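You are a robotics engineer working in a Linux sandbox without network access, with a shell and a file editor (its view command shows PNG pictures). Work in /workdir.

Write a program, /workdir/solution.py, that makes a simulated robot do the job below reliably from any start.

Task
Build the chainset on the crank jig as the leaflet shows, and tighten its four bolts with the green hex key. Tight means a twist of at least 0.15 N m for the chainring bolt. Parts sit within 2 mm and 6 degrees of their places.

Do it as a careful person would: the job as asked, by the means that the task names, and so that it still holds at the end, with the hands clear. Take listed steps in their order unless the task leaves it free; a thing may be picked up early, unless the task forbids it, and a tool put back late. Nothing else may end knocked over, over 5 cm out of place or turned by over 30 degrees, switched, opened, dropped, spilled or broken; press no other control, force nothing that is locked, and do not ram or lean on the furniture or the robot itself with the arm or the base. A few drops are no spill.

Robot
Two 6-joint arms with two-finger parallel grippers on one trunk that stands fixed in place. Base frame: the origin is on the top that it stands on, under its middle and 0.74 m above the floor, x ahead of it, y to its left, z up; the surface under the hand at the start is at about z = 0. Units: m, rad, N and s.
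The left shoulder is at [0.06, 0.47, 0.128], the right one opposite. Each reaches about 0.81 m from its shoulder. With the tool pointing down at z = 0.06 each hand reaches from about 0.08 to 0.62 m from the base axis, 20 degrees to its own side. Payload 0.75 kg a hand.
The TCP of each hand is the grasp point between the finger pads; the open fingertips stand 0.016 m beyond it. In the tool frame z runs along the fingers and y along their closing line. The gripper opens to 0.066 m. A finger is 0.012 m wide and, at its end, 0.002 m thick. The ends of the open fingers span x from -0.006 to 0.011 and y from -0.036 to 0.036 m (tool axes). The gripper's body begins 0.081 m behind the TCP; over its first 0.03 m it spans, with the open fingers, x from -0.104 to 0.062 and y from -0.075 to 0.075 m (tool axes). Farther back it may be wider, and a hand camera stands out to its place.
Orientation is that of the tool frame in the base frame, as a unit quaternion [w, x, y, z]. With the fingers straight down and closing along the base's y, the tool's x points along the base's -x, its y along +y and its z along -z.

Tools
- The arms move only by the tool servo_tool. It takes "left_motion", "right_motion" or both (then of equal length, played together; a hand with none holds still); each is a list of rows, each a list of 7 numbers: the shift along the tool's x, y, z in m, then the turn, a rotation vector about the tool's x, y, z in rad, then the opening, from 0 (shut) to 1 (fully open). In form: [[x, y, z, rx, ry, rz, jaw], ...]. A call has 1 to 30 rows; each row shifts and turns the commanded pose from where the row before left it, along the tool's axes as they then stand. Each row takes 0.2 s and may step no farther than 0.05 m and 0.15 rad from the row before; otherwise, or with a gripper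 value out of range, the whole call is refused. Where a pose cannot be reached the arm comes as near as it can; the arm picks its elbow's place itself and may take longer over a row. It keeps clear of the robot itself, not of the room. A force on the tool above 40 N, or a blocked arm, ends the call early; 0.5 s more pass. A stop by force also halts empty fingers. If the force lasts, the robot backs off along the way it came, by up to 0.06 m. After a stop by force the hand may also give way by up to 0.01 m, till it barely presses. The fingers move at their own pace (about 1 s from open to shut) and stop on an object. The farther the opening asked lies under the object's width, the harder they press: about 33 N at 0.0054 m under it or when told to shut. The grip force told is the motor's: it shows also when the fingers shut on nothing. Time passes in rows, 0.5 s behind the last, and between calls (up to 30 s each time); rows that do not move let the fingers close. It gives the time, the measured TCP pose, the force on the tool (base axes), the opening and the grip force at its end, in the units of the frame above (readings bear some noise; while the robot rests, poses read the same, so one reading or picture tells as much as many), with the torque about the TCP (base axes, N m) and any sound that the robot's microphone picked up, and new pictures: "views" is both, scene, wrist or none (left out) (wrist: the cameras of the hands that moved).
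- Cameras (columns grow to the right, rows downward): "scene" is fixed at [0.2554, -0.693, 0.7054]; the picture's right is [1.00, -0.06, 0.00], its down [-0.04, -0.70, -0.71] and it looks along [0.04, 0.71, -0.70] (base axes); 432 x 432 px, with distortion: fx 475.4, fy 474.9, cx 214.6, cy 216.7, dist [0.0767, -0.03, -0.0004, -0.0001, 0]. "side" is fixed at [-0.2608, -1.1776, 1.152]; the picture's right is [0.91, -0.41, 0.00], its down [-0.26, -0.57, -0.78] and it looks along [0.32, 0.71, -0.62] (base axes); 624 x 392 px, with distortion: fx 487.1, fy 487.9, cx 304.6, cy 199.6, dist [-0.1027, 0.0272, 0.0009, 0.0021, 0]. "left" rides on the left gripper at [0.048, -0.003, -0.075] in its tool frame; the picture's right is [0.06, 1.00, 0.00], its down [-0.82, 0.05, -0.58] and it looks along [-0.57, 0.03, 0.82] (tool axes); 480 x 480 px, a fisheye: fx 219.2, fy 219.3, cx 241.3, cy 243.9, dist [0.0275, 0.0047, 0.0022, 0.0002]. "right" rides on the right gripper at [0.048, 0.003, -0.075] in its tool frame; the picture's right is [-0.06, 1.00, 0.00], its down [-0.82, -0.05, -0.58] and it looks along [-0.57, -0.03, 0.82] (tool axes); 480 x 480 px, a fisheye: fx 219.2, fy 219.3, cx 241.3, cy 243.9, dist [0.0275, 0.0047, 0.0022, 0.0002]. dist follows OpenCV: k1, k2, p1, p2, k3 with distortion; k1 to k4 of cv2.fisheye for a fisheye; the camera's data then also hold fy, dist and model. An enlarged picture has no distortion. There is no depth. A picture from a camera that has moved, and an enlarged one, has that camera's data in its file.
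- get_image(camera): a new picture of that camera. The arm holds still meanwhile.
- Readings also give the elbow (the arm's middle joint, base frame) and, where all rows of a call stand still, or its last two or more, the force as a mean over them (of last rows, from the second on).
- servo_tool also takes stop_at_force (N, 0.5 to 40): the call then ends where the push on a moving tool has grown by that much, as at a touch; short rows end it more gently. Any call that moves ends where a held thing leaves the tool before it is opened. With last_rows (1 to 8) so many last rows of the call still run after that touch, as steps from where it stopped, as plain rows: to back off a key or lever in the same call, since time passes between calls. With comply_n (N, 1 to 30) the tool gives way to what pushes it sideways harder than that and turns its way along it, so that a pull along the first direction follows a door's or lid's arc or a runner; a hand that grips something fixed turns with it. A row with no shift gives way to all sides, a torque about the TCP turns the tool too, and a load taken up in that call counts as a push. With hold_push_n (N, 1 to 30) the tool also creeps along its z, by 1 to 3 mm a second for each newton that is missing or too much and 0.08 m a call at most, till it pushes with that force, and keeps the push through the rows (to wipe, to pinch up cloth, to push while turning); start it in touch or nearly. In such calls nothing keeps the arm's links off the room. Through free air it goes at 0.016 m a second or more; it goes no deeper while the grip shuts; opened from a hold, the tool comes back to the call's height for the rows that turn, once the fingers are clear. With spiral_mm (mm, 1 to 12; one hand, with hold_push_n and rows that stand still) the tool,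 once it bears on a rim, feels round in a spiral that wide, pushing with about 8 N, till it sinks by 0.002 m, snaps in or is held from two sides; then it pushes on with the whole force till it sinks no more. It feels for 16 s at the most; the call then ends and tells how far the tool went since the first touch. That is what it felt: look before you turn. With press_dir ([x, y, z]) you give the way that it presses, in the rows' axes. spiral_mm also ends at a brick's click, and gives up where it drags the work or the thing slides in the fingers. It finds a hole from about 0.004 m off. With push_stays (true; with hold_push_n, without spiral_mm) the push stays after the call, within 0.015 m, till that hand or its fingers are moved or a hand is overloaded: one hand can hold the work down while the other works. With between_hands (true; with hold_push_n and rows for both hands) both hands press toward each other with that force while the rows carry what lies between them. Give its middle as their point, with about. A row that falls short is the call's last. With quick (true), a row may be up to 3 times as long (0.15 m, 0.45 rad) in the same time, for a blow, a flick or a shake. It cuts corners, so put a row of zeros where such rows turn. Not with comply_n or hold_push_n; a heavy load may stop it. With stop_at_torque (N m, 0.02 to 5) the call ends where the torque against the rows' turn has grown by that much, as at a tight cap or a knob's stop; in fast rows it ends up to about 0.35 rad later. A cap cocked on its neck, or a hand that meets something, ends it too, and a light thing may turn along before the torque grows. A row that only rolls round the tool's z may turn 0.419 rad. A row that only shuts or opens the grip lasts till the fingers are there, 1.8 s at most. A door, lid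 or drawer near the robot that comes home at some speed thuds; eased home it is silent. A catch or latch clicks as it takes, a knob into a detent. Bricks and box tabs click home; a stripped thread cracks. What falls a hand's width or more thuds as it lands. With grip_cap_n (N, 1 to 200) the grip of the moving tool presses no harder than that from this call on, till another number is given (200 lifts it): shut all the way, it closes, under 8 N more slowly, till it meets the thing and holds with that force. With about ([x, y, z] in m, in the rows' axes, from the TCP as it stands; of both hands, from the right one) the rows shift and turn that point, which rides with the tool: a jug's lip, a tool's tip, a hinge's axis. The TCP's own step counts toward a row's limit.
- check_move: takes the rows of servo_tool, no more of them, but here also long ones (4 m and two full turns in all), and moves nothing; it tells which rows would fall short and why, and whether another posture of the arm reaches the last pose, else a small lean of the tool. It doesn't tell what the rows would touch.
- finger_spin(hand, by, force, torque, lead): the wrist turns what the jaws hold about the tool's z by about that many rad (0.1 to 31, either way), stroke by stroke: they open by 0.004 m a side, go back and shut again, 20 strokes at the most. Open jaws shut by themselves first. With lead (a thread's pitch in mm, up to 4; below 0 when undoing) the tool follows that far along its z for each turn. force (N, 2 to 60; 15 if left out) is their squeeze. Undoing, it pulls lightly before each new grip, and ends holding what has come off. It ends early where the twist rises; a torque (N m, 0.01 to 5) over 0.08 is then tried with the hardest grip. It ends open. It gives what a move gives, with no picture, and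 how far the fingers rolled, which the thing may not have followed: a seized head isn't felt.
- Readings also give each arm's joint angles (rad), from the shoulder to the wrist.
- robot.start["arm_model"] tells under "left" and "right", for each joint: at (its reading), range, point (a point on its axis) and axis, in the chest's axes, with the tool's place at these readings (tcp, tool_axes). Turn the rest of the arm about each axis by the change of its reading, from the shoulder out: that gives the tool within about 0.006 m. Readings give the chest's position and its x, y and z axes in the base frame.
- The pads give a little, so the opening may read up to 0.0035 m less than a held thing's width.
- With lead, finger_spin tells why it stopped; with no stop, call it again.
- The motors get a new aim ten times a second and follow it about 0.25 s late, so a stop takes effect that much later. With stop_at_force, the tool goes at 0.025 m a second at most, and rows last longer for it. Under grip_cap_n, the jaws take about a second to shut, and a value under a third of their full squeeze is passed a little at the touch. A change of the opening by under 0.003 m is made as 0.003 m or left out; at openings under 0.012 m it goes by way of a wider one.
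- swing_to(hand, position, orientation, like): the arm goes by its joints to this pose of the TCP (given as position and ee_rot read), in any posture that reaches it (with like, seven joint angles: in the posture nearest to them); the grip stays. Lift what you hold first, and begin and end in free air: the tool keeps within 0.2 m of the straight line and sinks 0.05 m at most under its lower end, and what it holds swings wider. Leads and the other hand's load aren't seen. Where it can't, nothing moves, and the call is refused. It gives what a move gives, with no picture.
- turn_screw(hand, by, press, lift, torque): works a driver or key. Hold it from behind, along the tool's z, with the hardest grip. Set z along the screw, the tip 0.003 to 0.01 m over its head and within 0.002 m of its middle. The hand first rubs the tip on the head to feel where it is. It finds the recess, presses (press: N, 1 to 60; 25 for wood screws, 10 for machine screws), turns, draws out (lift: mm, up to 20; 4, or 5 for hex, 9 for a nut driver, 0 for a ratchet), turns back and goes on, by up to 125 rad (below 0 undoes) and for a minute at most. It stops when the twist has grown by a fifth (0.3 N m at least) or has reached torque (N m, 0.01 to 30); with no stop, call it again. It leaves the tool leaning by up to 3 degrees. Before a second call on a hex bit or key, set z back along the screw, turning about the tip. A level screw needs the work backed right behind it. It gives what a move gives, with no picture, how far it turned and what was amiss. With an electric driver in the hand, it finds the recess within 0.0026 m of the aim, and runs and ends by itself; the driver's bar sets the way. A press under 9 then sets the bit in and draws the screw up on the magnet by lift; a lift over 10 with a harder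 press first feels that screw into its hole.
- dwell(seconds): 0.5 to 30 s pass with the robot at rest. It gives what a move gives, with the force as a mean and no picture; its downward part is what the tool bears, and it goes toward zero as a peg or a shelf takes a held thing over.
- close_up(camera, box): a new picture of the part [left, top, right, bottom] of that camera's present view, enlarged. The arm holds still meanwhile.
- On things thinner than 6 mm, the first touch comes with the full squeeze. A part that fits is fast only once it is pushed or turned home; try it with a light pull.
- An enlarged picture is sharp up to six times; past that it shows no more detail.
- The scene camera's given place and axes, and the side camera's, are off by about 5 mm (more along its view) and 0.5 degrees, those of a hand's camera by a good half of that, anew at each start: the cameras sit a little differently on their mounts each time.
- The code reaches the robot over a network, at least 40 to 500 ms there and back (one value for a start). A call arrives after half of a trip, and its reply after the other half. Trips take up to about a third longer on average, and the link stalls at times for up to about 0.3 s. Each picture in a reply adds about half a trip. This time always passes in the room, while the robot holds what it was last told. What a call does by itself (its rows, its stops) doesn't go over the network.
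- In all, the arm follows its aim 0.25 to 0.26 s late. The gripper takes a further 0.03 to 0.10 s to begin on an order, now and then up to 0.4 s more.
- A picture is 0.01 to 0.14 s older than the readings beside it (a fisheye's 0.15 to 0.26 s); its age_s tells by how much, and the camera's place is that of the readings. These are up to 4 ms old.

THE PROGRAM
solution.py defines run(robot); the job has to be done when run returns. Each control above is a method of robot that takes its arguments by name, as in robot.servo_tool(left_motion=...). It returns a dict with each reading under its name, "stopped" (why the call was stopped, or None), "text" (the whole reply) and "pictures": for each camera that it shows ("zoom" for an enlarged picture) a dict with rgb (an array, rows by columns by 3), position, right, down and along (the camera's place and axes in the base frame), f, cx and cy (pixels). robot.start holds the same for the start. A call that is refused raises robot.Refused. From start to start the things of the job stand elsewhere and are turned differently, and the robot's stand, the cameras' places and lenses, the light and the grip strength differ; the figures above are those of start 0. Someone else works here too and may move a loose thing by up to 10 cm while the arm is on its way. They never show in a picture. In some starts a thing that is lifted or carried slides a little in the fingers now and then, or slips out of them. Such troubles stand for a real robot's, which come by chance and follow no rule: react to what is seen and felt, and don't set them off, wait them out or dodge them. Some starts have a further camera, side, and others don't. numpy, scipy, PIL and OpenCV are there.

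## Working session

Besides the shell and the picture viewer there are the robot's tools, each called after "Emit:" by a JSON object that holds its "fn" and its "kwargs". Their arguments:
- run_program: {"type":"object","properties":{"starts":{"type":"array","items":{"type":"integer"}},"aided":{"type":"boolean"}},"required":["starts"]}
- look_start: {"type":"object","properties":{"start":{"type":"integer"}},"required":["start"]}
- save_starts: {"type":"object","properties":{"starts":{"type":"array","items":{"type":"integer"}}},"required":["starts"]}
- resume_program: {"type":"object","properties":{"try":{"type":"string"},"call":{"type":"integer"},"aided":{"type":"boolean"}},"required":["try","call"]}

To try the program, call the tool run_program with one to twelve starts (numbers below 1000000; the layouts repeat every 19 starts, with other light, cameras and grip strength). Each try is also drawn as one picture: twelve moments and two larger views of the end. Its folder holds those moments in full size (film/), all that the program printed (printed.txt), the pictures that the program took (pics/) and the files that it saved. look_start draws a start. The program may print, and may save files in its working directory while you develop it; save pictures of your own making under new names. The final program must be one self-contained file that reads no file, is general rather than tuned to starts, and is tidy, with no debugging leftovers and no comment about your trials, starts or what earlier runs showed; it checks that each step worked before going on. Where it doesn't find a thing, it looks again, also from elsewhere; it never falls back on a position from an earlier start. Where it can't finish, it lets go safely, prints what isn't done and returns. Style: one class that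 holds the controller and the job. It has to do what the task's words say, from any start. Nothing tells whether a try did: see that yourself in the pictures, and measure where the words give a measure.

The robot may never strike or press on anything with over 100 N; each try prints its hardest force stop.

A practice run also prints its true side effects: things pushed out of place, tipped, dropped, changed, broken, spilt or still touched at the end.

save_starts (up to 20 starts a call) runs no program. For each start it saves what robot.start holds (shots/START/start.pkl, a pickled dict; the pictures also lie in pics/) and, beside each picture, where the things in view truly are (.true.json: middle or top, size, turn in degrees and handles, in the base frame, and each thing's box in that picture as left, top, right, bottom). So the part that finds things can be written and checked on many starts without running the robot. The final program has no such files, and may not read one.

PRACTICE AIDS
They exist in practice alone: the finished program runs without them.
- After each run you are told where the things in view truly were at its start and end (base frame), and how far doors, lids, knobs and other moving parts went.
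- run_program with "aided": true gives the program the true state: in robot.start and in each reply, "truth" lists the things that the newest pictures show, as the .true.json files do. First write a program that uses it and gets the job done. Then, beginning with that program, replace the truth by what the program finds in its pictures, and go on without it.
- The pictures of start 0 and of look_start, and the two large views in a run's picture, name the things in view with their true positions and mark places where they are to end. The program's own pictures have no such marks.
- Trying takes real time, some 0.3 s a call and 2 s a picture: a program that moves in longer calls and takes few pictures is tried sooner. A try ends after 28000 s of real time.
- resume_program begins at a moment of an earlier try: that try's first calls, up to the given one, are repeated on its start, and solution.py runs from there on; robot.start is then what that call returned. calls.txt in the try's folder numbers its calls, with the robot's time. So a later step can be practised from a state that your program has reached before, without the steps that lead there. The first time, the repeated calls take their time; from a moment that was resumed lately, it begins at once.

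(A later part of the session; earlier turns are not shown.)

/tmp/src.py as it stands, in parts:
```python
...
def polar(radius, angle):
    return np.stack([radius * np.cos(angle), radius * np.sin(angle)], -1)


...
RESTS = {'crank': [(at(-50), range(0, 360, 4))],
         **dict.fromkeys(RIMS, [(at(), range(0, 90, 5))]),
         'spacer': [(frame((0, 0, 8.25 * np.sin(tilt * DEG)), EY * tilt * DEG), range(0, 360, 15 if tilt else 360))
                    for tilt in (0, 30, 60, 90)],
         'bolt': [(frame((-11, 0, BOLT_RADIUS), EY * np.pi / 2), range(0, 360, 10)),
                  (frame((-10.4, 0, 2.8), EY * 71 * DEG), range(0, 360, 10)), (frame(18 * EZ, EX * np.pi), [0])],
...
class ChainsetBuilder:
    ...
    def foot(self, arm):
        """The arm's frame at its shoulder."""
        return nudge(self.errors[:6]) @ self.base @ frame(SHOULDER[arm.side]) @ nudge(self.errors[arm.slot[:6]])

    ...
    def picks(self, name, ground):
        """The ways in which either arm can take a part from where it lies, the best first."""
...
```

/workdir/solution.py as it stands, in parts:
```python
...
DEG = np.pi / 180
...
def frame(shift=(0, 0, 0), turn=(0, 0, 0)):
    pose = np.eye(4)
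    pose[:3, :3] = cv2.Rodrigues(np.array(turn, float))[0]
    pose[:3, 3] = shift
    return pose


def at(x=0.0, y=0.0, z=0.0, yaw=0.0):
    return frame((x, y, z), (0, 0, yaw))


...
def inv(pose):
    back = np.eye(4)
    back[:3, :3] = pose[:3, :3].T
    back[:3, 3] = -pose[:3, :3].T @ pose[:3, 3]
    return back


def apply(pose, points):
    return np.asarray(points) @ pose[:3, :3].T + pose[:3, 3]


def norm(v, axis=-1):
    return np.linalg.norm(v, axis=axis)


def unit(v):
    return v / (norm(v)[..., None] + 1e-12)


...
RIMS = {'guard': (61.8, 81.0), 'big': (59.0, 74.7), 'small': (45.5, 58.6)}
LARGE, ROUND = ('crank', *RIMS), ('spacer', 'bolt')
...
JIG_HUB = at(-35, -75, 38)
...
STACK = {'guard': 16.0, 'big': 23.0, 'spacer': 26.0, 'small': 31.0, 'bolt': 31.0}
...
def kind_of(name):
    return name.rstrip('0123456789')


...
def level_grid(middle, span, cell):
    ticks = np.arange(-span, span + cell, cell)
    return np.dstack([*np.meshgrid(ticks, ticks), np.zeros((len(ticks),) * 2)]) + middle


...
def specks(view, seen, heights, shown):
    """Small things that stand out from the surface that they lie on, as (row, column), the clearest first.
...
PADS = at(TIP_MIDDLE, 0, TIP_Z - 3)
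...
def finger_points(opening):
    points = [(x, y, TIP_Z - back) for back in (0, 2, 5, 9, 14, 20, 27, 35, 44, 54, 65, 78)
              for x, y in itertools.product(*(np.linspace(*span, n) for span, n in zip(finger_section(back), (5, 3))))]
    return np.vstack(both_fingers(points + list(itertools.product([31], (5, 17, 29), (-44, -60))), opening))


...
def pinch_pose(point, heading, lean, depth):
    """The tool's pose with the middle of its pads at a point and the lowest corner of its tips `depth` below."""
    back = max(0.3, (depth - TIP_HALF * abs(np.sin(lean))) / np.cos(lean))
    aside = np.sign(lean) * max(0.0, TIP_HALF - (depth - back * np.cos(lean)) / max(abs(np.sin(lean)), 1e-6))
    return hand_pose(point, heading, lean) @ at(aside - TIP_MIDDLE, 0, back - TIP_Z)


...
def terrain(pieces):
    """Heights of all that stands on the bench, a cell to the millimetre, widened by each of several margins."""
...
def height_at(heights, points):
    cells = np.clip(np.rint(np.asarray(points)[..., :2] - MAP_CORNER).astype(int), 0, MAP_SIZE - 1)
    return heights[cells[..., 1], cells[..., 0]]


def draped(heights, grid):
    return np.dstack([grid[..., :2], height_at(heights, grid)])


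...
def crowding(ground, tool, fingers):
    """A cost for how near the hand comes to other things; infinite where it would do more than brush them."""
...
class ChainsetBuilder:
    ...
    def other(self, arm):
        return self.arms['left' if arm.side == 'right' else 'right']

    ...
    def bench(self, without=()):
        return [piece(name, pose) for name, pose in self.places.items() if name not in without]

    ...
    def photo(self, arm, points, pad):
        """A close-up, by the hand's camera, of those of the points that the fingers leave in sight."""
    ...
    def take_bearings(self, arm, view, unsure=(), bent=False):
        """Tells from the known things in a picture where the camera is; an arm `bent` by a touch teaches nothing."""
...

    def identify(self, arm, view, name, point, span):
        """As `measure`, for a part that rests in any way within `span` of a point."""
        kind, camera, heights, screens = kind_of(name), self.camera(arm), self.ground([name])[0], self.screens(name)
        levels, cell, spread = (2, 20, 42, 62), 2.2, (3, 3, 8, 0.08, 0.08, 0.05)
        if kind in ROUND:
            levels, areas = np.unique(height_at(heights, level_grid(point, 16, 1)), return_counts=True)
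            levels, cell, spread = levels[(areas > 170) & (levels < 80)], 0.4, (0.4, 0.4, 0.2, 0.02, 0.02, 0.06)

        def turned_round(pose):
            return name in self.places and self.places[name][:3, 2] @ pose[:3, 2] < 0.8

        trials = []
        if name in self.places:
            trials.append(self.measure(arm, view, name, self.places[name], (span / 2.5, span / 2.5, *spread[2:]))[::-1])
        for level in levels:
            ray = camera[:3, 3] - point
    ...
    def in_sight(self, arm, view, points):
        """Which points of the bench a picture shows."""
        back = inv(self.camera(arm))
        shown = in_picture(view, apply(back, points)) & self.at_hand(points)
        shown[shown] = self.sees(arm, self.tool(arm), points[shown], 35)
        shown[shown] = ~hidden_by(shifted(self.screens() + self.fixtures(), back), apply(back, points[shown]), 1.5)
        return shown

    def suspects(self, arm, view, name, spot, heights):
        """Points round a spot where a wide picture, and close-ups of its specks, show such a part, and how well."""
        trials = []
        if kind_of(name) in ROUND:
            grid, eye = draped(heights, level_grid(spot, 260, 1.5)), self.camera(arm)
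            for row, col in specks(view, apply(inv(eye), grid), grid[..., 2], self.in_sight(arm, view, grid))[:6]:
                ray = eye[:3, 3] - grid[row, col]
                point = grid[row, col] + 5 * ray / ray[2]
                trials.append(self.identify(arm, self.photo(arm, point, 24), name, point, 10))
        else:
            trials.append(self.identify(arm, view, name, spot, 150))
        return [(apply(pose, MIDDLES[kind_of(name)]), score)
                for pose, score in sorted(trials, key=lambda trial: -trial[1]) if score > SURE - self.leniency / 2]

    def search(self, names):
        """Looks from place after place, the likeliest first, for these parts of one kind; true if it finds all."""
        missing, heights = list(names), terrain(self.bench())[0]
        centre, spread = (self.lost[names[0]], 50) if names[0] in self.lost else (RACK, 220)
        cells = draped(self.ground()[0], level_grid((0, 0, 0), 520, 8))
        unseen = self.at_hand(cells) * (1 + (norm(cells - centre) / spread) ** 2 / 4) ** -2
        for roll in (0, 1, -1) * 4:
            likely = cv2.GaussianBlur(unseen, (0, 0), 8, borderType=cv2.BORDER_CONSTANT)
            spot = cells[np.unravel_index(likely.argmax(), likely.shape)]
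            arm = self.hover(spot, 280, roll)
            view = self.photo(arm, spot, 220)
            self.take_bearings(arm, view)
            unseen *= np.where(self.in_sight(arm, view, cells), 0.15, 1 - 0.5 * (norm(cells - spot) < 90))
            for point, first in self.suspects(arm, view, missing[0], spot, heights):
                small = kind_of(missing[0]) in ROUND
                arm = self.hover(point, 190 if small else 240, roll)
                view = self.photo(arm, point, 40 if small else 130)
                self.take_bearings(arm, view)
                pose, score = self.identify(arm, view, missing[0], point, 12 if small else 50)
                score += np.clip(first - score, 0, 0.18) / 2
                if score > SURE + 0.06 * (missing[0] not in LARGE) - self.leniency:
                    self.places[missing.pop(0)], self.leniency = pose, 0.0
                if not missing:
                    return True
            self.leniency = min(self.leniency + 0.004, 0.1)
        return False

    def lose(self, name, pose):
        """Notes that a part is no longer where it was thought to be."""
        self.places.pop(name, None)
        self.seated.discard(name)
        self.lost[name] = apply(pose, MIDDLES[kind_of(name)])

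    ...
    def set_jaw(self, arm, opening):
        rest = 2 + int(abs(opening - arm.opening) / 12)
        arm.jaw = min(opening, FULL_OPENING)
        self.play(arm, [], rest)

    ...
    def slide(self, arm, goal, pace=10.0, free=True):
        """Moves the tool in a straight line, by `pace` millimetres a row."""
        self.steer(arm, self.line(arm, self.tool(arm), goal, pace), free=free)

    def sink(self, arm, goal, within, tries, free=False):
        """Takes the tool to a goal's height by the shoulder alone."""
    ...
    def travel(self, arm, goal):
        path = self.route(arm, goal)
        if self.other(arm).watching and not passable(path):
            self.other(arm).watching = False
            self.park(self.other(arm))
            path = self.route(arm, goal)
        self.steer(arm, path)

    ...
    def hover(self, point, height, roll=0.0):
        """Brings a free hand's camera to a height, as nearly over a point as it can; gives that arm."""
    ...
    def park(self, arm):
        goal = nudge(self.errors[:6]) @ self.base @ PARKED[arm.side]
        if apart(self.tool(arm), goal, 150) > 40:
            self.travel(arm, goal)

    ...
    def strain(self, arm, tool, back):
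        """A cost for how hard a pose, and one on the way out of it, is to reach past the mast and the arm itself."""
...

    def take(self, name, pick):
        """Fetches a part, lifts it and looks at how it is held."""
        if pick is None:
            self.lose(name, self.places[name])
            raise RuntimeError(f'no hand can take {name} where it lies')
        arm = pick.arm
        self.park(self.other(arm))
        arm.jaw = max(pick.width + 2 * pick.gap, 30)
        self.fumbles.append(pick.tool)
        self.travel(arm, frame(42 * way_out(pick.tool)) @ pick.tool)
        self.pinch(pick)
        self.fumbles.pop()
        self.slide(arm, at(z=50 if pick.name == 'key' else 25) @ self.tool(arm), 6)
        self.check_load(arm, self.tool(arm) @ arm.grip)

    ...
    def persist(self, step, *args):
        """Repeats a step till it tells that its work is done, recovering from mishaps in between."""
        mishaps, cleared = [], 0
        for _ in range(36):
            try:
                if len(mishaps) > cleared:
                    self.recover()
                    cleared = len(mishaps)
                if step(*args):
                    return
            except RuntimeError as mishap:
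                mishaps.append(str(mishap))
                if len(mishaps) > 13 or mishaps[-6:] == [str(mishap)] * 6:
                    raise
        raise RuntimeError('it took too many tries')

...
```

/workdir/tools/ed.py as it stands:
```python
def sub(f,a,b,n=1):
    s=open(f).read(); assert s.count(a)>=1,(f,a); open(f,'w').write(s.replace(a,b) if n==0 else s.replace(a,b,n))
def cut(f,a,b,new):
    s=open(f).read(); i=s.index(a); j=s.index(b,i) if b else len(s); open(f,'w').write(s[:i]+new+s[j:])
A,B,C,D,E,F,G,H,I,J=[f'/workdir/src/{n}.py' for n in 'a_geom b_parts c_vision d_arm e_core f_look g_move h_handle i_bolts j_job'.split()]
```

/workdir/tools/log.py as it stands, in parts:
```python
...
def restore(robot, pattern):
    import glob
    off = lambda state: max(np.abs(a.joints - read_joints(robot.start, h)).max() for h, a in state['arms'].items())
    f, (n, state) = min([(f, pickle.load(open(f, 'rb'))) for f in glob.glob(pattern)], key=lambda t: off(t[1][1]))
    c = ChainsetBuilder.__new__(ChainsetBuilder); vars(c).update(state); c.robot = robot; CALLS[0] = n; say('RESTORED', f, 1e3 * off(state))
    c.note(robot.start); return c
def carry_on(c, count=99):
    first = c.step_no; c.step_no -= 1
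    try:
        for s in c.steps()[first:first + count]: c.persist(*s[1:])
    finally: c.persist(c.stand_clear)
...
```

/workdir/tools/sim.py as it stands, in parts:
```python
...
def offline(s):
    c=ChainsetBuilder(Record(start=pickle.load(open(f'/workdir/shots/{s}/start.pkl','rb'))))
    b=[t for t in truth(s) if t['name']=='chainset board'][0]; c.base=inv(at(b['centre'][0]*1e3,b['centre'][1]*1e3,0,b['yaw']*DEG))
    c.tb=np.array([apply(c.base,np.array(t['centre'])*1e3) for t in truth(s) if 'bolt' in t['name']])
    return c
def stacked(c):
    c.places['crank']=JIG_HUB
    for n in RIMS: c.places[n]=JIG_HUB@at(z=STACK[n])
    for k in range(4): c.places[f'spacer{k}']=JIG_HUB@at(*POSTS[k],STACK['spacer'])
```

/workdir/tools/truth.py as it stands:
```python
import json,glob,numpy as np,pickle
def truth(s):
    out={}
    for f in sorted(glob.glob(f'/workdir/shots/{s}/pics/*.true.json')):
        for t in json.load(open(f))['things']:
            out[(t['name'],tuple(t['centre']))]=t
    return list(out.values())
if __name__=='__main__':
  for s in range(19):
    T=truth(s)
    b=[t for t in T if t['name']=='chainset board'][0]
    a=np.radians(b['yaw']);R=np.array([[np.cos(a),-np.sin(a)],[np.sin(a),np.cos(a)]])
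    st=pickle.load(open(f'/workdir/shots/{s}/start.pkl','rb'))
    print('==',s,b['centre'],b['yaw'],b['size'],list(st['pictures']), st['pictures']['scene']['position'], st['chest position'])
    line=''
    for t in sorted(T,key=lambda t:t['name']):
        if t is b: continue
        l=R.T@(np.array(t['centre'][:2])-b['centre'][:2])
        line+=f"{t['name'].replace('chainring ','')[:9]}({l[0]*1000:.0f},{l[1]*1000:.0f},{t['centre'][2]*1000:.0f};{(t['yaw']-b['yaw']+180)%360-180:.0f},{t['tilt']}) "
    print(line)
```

```bash
cd /workdir; cat > /tmp/e1.py <<'EOF'
exec(open('/workdir/tools/ed.py').read())
sub(F, '''    def identify(self, arm, view, name, point, span):
        """As `measure`, for a part that rests in any way within `span` of a point."""
        kind, camera, heights, screens = kind_of(name), self.camera(arm), self.ground([name])[0], self.screens(name)
''', '''    def tucked(self, point):
        """How far a small part at this point may reach in under the fitted rings."""
        depth = RIMS['guard'][1] + 14 - norm(point[:2] - JIG_HUB[:2, 3])
        return max(depth, 0) * ('guard' in self.seated and point[2] < JIG_HUB[2, 3])

    def identify(self, arm, view, name, point, span):
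        """As `measure`, for a part that rests in any way within `span` of a point."""
        kind, camera, screens = kind_of(name), self.camera(arm), self.screens(name)
        heights = self.ground([name, *RIMS] if self.tucked(point) else [name])[0]
''')
sub(F, '''            levels, cell, spread = levels[(areas > 170) & (levels < 80)], 0.4, (0.4, 0.4, 0.2, 0.02, 0.02, 0.06)
''', '''            levels = levels[(areas > 170) & (levels < min(80, camera[2, 3] - 25))]
            cell, spread = 0.4, (0.4, 0.4, 0.2, 0.02, 0.02, 0.06)
''')
sub(F, '''    def suspects(self, arm, view, name, spot, heights):
        """Points round a spot where a wide picture, and close-ups of its specks, show such a part, and how well."""
        trials = []
        if kind_of(name) in ROUND:
            grid, eye = draped(heights, level_grid(spot, 260, 1.5)), self.camera(arm)
            for row, col in specks(view, apply(inv(eye), grid), grid[..., 2], self.in_sight(arm, view, grid))[:6]:
                ray = eye[:3, 3] - grid[row, col]
                point = grid[row, col] + 5 * ray / ray[2]
                trials.append(self.identify(arm, self.photo(arm, point, 24), name, point, 10))
        else:
            trials.append(self.identify(arm, view, name, spot, 150))
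''', '''    def small_things(self, arm, view, spot):
        """Points round a spot where a wide picture shows specks: on all that stands there, and under the rings."""
        eye, points = self.camera(arm), []
        for under in sorted({False, 'guard' in self.seated}):
            grid = draped(terrain(self.bench(RIMS if under else ()))[0], level_grid(spot, 260, 1.5))
            cells = specks(view, apply(inv(eye), grid), grid[..., 2], self.in_sight(arm, view, grid))
            points += [grid[row, col] for row, col in cells if bool(self.tucked(grid[row, col])) == under][:6]
        return [point + 5 * (eye[:3, 3] - point) / (eye[2, 3] - point[2]) for point in points]

    def suspects(self, arm, view, name, spot):
        """Points round a spot where a wide picture, and close-ups of its specks, show such a part, and how well."""
        if kind_of(name) in ROUND:
            trials = [self.identify(arm, self.photo(arm, point, 24), name, point, 10)
                      for point in self.small_things(arm, view, spot)]
        else:
            trials = [self.identify(arm, view, name, spot, 150)]
''')
sub(F, '''        missing, heights = list(names), terrain(self.bench())[0]
''', '''        missing, small = list(names), kind_of(names[0]) in ROUND
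''')
sub(F, '''            for point, first in self.suspects(arm, view, missing[0], spot, heights):
                small = kind_of(missing[0]) in ROUND
                arm = self.hover(point, 190 if small else 240, roll)
''', '''            for point, first in self.suspects(arm, view, missing[0], spot):
                aside = 4 * self.tucked(point) * unit(point - JIG_HUB[:3, 3])
                arm = self.hover(point + aside, 190 if small else 240, roll)
''')
sub(H, '''    def take(self, name, pick):
        """Fetches a part, lifts it and looks at how it is held."""
        if pick is None:
            self.lose(name, self.places[name])
            raise RuntimeError(f'no hand can take {name} where it lies')
''', '''    def draw_out(self, name):
        """Drags a part out from under the rings, with the hand leaning low."""
        self.lose(name, self.places[name])
        point, ground, fingers, options = self.lost[name], self.ground(RIMS), finger_points(28), []
        for heading, lean, short in itertools.product(range(0, 360, 10), (-50, -42, 32, 40), (0, 5)):
            tool = pinch_pose(point, heading * DEG, lean * DEG, point[2] - height_at(ground[0], point) - 1.5)
            way = unit(-tool[:3, 2] * (1, 1, 0.05))
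            tool, out = frame(short * way) @ tool, frame(50 * way) @ tool
            points = apply(inv(JIG_HUB) @ tool, fingers)
            room = norm(points[points[:, 2] > STACK['guard'] - 5, :2]).min() - RIMS['guard'][1]
            if room > 0 and self.tucked(point):
                cost = short / 2 + max(0, 8 - room) / 2 + crowding(ground, tool, fingers)
                options += [(cost + self.strain(arm, tool, 0) + self.strain(arm, out, 25)
                             + crowding(ground, out, fingers), arm, tool, out) for arm in self.arms.values()]
        cost, arm, tool, out = min(options, key=lambda option: option[0], default=[np.inf] * 4)
        if cost == np.inf:
            raise RuntimeError(f'no hand can take {name} where it lies')
        self.park(self.other(arm))
        arm.jaw = 28
        self.travel(arm, at(z=10) @ out)
        self.take_bearings(arm, self.photo(arm, point, 60))
        self.slide(arm, at(z=1) @ tool, 5)
        self.sink(arm, tool, 1.3, 2, free=True)
        self.set_jaw(arm, 0)
        self.slide(arm, out, 5)
        self.set_jaw(arm, 28)
        self.lost[name] = apply(out, PADS[:3, 3])
        self.slide(arm, at(z=25) @ out, 6)

    def take(self, name, pick):
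        """Fetches a part, lifts it and looks at how it is held."""
        if pick is None:
            return self.draw_out(name)
''')
sub(H, '''            except RuntimeError as mishap:
                mishaps''', '''            except (RuntimeError, ValueError) as mishap:
                mishaps''')
EOF
python3 /tmp/e1.py && ./build.sh && awk 'length>120' solution.py; cat tools/sim.py; cat build.sh; cat tools/exp_all.py
```

```text
# offline controller for planning checks
import sys,pickle,time,glob
sys.path.insert(0,'/workdir/tools')
from truth import truth
open('/tmp/src.py','w').write(_s:=''.join(open(f).read() for f in sorted(glob.glob('/workdir/src/[a-y]_*.py')))); exec(compile(_s,'/tmp/src.py','exec'))
np.set_printoptions(precision=2,suppress=True,linewidth=200)
def offline(s):
    c=ChainsetBuilder(Record(start=pickle.load(open(f'/workdir/shots/{s}/start.pkl','rb'))))
    b=[t for t in truth(s) if t['name']=='chainset board'][0]; c.base=inv(at(b['centre'][0]*1e3,b['centre'][1]*1e3,0,b['yaw']*DEG))
    c.tb=np.array([apply(c.base,np.array(t['centre'])*1e3) for t in truth(s) if 'bolt' in t['name']])
    return c
def stacked(c):
    c.places['crank']=JIG_HUB
    for n in RIMS: c.places[n]=JIG_HUB@at(z=STACK[n])
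    for k in range(4): c.places[f'spacer{k}']=JIG_HUB@at(*POSTS[k],STACK['spacer'])
#!/bin/sh
# usage: build.sh exp.py  (dev build) | build.sh (final build)
cd /workdir
if [ -n "$1" ]; then cat src/[a-y]_*.py tools/log.py "$1" > solution.py; else cat src/*.py > solution.py; fi
python3 -c "import ast;ast.parse(open('/workdir/solution.py').read())"
def body(robot):
    ChainsetBuilder(robot).build()
```

```bash
cd /workdir; ls shots | tr '\n' ' '; cat > /tmp/cov.py <<'EOF'
exec(open('/workdir/tools/sim.py').read())
class Done(Exception): pass
for s in map(int, sys.argv[1:]):
    c=offline(s); stacked(c); c.seated|=set(RIMS)|{'crank'}
    print('start',s,'feet',[c.foot(a)[:2,3] for a in c.arms.values()])
    G={}
    og=c.ground
    def ground(without=()):
        k='guard' in without
        if k not in G: G[k]=og(['bolt1',*RIMS] if k else ['bolt1'])
        return G[k]
    c.ground=ground
    def park(arm): raise Done(arm.side)
    c.park=park
    for r in (60,66,74,86,94,100):
        row=''
        for a in range(50,311,20):
            p=np.r_[JIG_HUB[:2,3]+polar(r,a*DEG),12]
            if height_at(ground(RIMS)[4],p)!=12: row+='  . '; continue
            c.places['bolt1']=at(*p,np.random.rand()*6.28)@RESTS['bolt'][0][0]
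            pk=c.picks('bolt1',ground()) if r>80 else []
            try: c.draw_out('bolt1')
            except Done as e: d='R' if str(e)=='left' else 'L'
            except RuntimeError: d='-'
            row+=' %s%s '%('p' if pk else ' ',d)
        print(r,row)
EOF
export OMP_NUM_THREADS=1; time python3 /tmp/cov.py 16 0 3 4
```

```text
0 1 10 11 12 13 14 15 16 17 18 2 3 4 5 6 7 8 9 start 16 feet [array([-450.77, -300.92]), array([ 488.65, -268.11])]
60   .   -   -   -   .   -   -   -   -   .   L   -   -   . 
66   -   -   -   L   L   L   L   L   L   L   L   -   -   - 
74   R   R   L   L   L   L   L   L   L   L   L   L   R   R 
86  pR  pR   L  pL  pL   L   L   L   L   L  pL  p-   R  pR 
94  pR  pR  pL  pL  pL  pL  pL  pL  pL  pL  p-   .  p-  pR 
100  p-  p-  p-  p-  p-  p-  p-  p-  p-  p-   .   .   .  p- 
start 0 feet [array([-462.88, -252.  ]), array([ 471.97, -350.25])]
60   .   -   -   -   .   -   -   -   L   .   L   -   -   . 
66   -   -   -   L   L   L   L   -   L   L   L   -   R   - 
74   R   -   L   L   L   L   L   L   L   L   L   L   R   R 
86   R   R  pL   L  pL   L   L   L  pL  pL   L  p-  pR  pR 
94  pR  pR  pL  pL  pL  pL  pL  pL  pL  pL  p-   .  p-  pR 
100  p-  p-  p-  p-  p-  p-  p-  p-  p-  p-   .   .   .  p- 
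start 3 feet [array([-496.04, -158.73]), array([ 436.95, -273.29])]
60   .   -   -   -   .   -   -   -   L   .   -   -   -   . 
66   -   R   L   L   L   L   L   -   L   L   -   -   -   - 
74   R   R   L   L   L   L   L   L   L   L   -   -   -   R 
86  pR  pR   L  pL   L   L  pL   L   L   L   L   -   R  pR 
94  pR  pR  pL  pL  pL  pL  pL  pL  pL  pL  p-   .   -  pR 
100  p-  p-  p-  p-  p-  p-  p-  p-  p-  p-   .   .   .  p- 
start 4 feet [array([-460.52, -335.41]), array([ 475.9 , -253.49])]
60   .   -   -   -   .   -   -   -   -   .   L   -   -   . 
66   -   R   -   L   L   L   L   L   L   L   L   -   -   - 
74   R   R   -   L   L   L   L   L   L   L   L   L   R   R 
86  pR   R   L   L   L   L  pL   L  pL  pL   L  p-   R   R 
94  pR  pR  pR  pL  pL  pL  pL  pL  pL  pL  p-   .  p-  pR 
100  p-  p-  p-  p-  p-  p-  p-  p-  p-  p-   .   .   .  p- 
real	0m31.488s
user	0m30.969s
sys	0m0.151s
```

```bash
cd /workdir; ls runs/042_start130/*.pkl | tr '\n' ' '; cat tools/log.py | head -120; cat > exp.py <<'EOF'
def body(robot):
    c = restore(robot, '/workdir/runs/042_start130/ck_0545.pkl')
    carry_on(c)
EOF
```

```text
runs/042_start130/ck_0019.pkl runs/042_start130/ck_0053.pkl runs/042_start130/ck_0072.pkl runs/042_start130/ck_0098.pkl runs/042_start130/ck_0120.pkl runs/042_start130/ck_0143.pkl runs/042_start130/ck_0165.pkl runs/042_start130/ck_0186.pkl runs/042_start130/ck_0208.pkl runs/042_start130/ck_0231.pkl runs/042_start130/ck_0254.pkl runs/042_start130/ck_0350.pkl runs/042_start130/ck_0436.pkl runs/042_start130/ck_0545.pkl runs/042_start130/ck_0630.pkl runs/042_start130/log00.pkl runs/042_start130/log01.pkl runs/042_start130/log02.pkl # ---- development logging (not part of the final program)
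import pickle, time, traceback, sys, os
np.set_printoptions(precision=2, suppress=True, linewidth=200)
LOG, CALLS, LINES, OWNER, DEPTH, CHUNK, CLOCK = [], [0], [], [], [0], [0], [0.0]
D6 = np.repeat([1, 1 / DEG], 3)
def state_of(c, skip):
    state = {k: v for k, v in vars(c).items() if k not in skip}; keep = [(a.lens.rgb, a.lens.slopes) for a in c.arms.values()]
    for a in c.arms.values(): a.lens.rgb = a.lens.slopes = None
    out = pickle.dumps((CALLS[0], state))
    for a, k in zip(c.arms.values(), keep): a.lens.rgb, a.lens.slopes = k
    return out
_note = ChainsetBuilder.note
def note(self, r): OWNER[:] = [self]; return _note(self, r)
ChainsetBuilder.note = note
def short(x):
    if isinstance(x, (float, np.floating)): return '%.2f' % x
    if isinstance(x, np.ndarray) and x.shape == (4, 4):
        return '<%.1f %.1f %.1f y%.0f t%.1f>' % (*x[:3, 3], bearing(x[:, 0] if abs(x[2, 2]) > .7 else x[:, 2]) / DEG, np.arccos(np.clip(x[2, 2], -1, 1)) / DEG)
    if isinstance(x, Record):
        if hasattr(x, 'side'): return x.side
        if hasattr(x, 'rgb'): return 'pic%d' % x.n
        if hasattr(x, 'number'): return 'pick(%s %s cost %.2f w%.0f gap%.1f tool%s)' % (x.arm.side, x.name, x.cost, x.width, x.gap, short(x.tool))
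        if hasattr(x, 'seat'): return 'place(%.2f %s drop %s)' % (x.cost, short(x.seat), x.drop)
    if isinstance(x, dict): return '{}'
    if isinstance(x, np.ndarray) and x.size > 12: return 'arr'
    if isinstance(x, (list, tuple)): return '(' + ' '.join(short(v) for v in x[:(6 if len(x) <= 6 and not (x and isinstance(x[0], tuple)) else 1)]) + (' ..%d' % len(x) if len(x) > 6 else '') + ')'
    return str(x)
def say(*a):
    LINES.append(f'[{CALLS[0]} {CLOCK[0]:.0f}s] ' + ' ' * DEPTH[0] + ' '.join(short(x) for x in a))
def callers(n=4):
    f = sys._getframe(2); out = []
    while f and len(out) < n:
        if f.f_code.co_name not in ('<listcomp>', '<genexpr>', 'call', 'wrapped'): out.append(f.f_code.co_name)
        f = f.f_back
    return '<'.join(out)
class Spy:
    def __init__(s, robot): s.robot = robot; s.start = robot.start; s.Refused = robot.Refused; s.last = robot.start
    def __getattr__(s, name):
        def call(**kw):
            r = getattr(s.robot, name)(**kw); CALLS[0] += 1
            e = dict(kind=name, n=CALLS[0], by=callers(6), kw={k: v for k, v in kw.items() if 'motion' not in k}, r={k: v for k, v in r.items() if k != 'pictures'})
            for k, p in (r.get('pictures') or {}).items():
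                if OWNER: e['state'] = state_of(OWNER[0], ('robot', 'sightings'))
                p['n'] = CALLS[0]
                e['pic'] = {**p, 'rgb': cv2.imencode('.jpg', np.asarray(p['rgb'])[..., ::-1], [1, 96, cv2.IMWRITE_JPEG_SAMPLING_FACTOR, cv2.IMWRITE_JPEG_SAMPLING_FACTOR_444])[1]}
            if 'left_position' in r: s.last = r
            CLOCK[0] = r.get('clock', CLOCK[0])
            if r.get('stopped'): say('HALT', name, r['stopped'], e['by'])
            LOG.append(e)
            if len(LOG) > 600: dump()
            return r
        return call
_view_of, _match = view_of, match
def view_of(p):
    v = _view_of(p); v.n = p.get('n', 0); return v
def match(view, pieces, screens, pivot, prior, *a, **k):
    m = _match(view, pieces, screens, pivot, prior, *a, **k)
    slim = lambda ps: [(p.name, p.pose, getattr(p.shape, 'opening', None)) for p in ps]
    LOG.append(dict(kind='match', n=view.n, by=callers(), pieces=slim(pieces), screens=slim(screens), pivot=pivot, prior=prior, m=vars(m)))
    say('~match', view.n, callers(1), pieces[0].name if len(pieces) == 1 else len(pieces), 'score', float(m.score), 'n', m.count, m.step * D6)
    return m
_shade = finger_shade
def finger_shade(opening, *a):
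    p = _shade(opening, *a); p.shape.opening = opening; return p
def traced(name, after=None):
    f = getattr(ChainsetBuilder, name)
    def wrapped(self, *a, **k):
        n0, t0 = CALLS[0], time.process_time()
        if after is None: say('>' + name, *a, *k.values())
        DEPTH[0] += 1
        try: out = f(self, *a, **k)
        except RuntimeError as e:
            if not hasattr(e, 'told'): e.told = 1; say('MISHAP', e, 'in', name)
            raise
        finally: DEPTH[0] -= 1
        if after is None and out is not None: say('=' + name, out)
        elif after is True: say(name, *a, *k.values(), '->', out, '(cpu %.1f)' % (time.process_time() - t0))
        elif after: after(self, out, CALLS[0] - n0, *a, **k)
        return out
    setattr(ChainsetBuilder, name, wrapped)
for n in 'search take approach thread fit_on lay_down let_go recover hand_over start_bolt tighten clear_away'.split(): traced(n)
for n in 'plan identify measure check_seat check_load check_height hover find_board travel'.split(): traced(n, True)
traced('stand_by', lambda s, out, n, arm, p: say('stand_by', arm, arm.watching, s.camera(arm)[:3, 3] - p))
traced('measure_grip', lambda s, out, n, arm, w, v: say('grip', w.side, arm.held, six_of(arm.grip) * D6))
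traced('twist', lambda s, out, n, arm, by, *a: say('twist', by, 'torque', arm.torque, 'roll', arm.joints[5], s.tool(arm)))
traced('settle', lambda s, out, n, arm, goal, point, *a, **k: say('settle', arm.side, out, n, apply(s.tool(arm), point) - apply(goal, point)))
traced('sink', lambda s, out, n, arm, goal, *a, **k: say('sink', arm.side, n, (s.tool(arm) - goal)[:3, 3], 'F', s.robot.last[arm.side + '_contact_force']))
traced('set_jaw', lambda s, out, n, arm, o: say('jaw', arm.side, o, '->', arm.opening, 'F', s.robot.last[arm.side + '_grip_force']))
traced('play', lambda s, out, n, arm, aims, *a: say('bit torque', arm.torque, 'roll', arm.joints[5], 'F', arm.force) if s.drives_key(arm) and sys._getframe(2).f_code.co_name == 'thread' else None)
_steer = ChainsetBuilder.steer
def steer(self, arm, path, rest=1, free=True, **k):
    q0, d0 = arm.joints, np.zeros(6)
    _steer(self, arm, path, rest, free, **k)
    LOG.append(dict(kind='steer', n=CALLS[0], side=arm.side, by=callers(1), q0=q0, goal=path[-1], q=arm.joints, aim=backward(arm.side, arm.command), droop=d0, lag=arm.lag, free=free, held=arm.held, len=len(path)))
ChainsetBuilder.steer = steer
def checkpoint(c, tag):
    open(f'ck_{CALLS[0]:04d}.pkl', 'wb').write(state_of(c, ('robot',))); say('CHECKPOINT', tag)
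_persist = ChainsetBuilder.persist
def persist(self, step, *args):
    self.step_no = getattr(self, 'step_no', -1) + 1
    checkpoint(self, '%d %s' % (self.step_no, ([s[0] for s in self.steps()] + ['end'] * 9)[self.step_no])); return _persist(self, step, *args)
ChainsetBuilder.persist = persist
def restore(robot, pattern):
    import glob
    off = lambda state: max(np.abs(a.joints - read_joints(robot.start, h)).max() for h, a in state['arms'].items())
    f, (n, state) = min([(f, pickle.load(open(f, 'rb'))) for f in glob.glob(pattern)], key=lambda t: off(t[1][1]))
    c = ChainsetBuilder.__new__(ChainsetBuilder); vars(c).update(state); c.robot = robot; CALLS[0] = n; say('RESTORED', f, 1e3 * off(state))
    c.note(robot.start); return c
def carry_on(c, count=99):
    first = c.step_no; c.step_no -= 1
    try:
        for s in c.steps()[first:first + count]: c.persist(*s[1:])
    finally: c.persist(c.stand_clear)
def dump():
    pickle.dump(LOG, open('log%02d.pkl' % CHUNK[0], 'wb')); CHUNK[0] += 1; LOG.clear(); open('trace.txt', 'w').write('\n'.join(LINES) + '\n')
def run(robot):
    t0 = time.time()
    try: body(Spy(robot))
    except Exception: traceback.print_exc(limit=-3); LINES.append(traceback.format_exc())
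    dump(); print('real %.0f cpu %.0f mishaps %d' % (time.time() - t0, time.process_time(), sum('MISHAP' in l for l in LINES)))
```

```bash
cd /workdir; sed -i "s/for n in 'search take approach/for n in 'draw_out search take approach/" tools/log.py; cat > exp.py <<'EOF'
def body(robot):
    c = restore(robot, '/workdir/runs/042_start130/ck_0545.pkl')
    carry_on(c, 1)
EOF
./build.sh exp.py
```

```text
(no output)
```

Emit:
{"fn": "resume_program", "kwargs": {"try": "042_start130", "call": 545, "aided": true}}

```text
start 130: the program ran to its end; ended at 1237 s after 134 calls; force stops 0; side effects: none; picture: runs/043_start130/film.png
truly, at the start (base frame, m): crank arm middle [0.445, 0.009, 0.037], turned -92.0 degrees; chain guard middle [0.424, 0.271, 0.028], turned -92.0 degrees; big chainring middle [0.411, -0.219, 0.026], turned -92.0 degrees; small chainring middle [0.257, 0.237, 0.026], turned -92.0 degrees; chainring spacer middle [0.275, -0.184, 0.023], turned -92.0 degrees; chainring spacer middle [0.274, -0.22, 0.023], turned -92.0 degrees; chainring spacer middle [0.273, -0.256, 0.023], turned -92.0 degrees; chainring spacer middle [0.271, -0.292, 0.023], turned -92.0 degrees; chainring bolt middle [0.118, -0.147, 0.006], turned 165.0 degrees; chainring bolt middle [0.335, 0.034, 0.018], turned 95.0 degrees; chainring bolt middle [0.309, -0.374, 0.009], turned 120.0 degrees; chainring bolt middle [0.224, -0.328, 0.018], turned 136.0 degrees; crank jig middle [0.268, -0.028, 0.032], turned -92.0 degrees; chainset board middle [0.345, 0.009, 0.024], turned -92.0 degrees; hex key middle [0.322, -0.336, 0.064], turned -2.0 degrees; chainset leaflet middle [0.625, 0.021, 0.133], turned -94.0 degrees
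truly, at the end (base frame, m): crank arm middle [0.268, -0.024, 0.055], turned -92.0 degrees; chain guard middle [0.27, 0.047, 0.058], turned -92.0 degrees; big chainring middle [0.27, 0.047, 0.063], turned -92.0 degrees; small chainring middle [0.27, 0.047, 0.071], turned -92.0 degrees; chainring spacer middle [0.298, 0.072, 0.067], turned 173.0 degrees; chainring spacer middle [0.244, 0.074, 0.067], turned -176.0 degrees; chainring spacer middle [0.296, 0.019, 0.067], turned -165.0 degrees; chainring spacer middle [0.242, 0.021, 0.067], turned -161.0 degrees; chainring bolt middle [0.245, 0.075, 0.071], turned -5.0 degrees; chainring bolt middle [0.298, 0.072, 0.072], turned -62.0 degrees; chainring bolt middle [0.243, 0.021, 0.071], turned 99.0 degrees; chainring bolt middle [0.296, 0.019, 0.072], turned -130.0 degrees; hex key middle [0.32, -0.336, 0.064], turned -2.0 degrees; scrap tray middle [0.408, -0.704, 0.013], turned -92.0 degrees; chainset board middle [0.344, 0.009, 0.024], turned -92.0 degrees; crank jig middle [0.267, -0.028, 0.032], turned -92.0 degrees
real 410 cpu 43 mishaps 3
```

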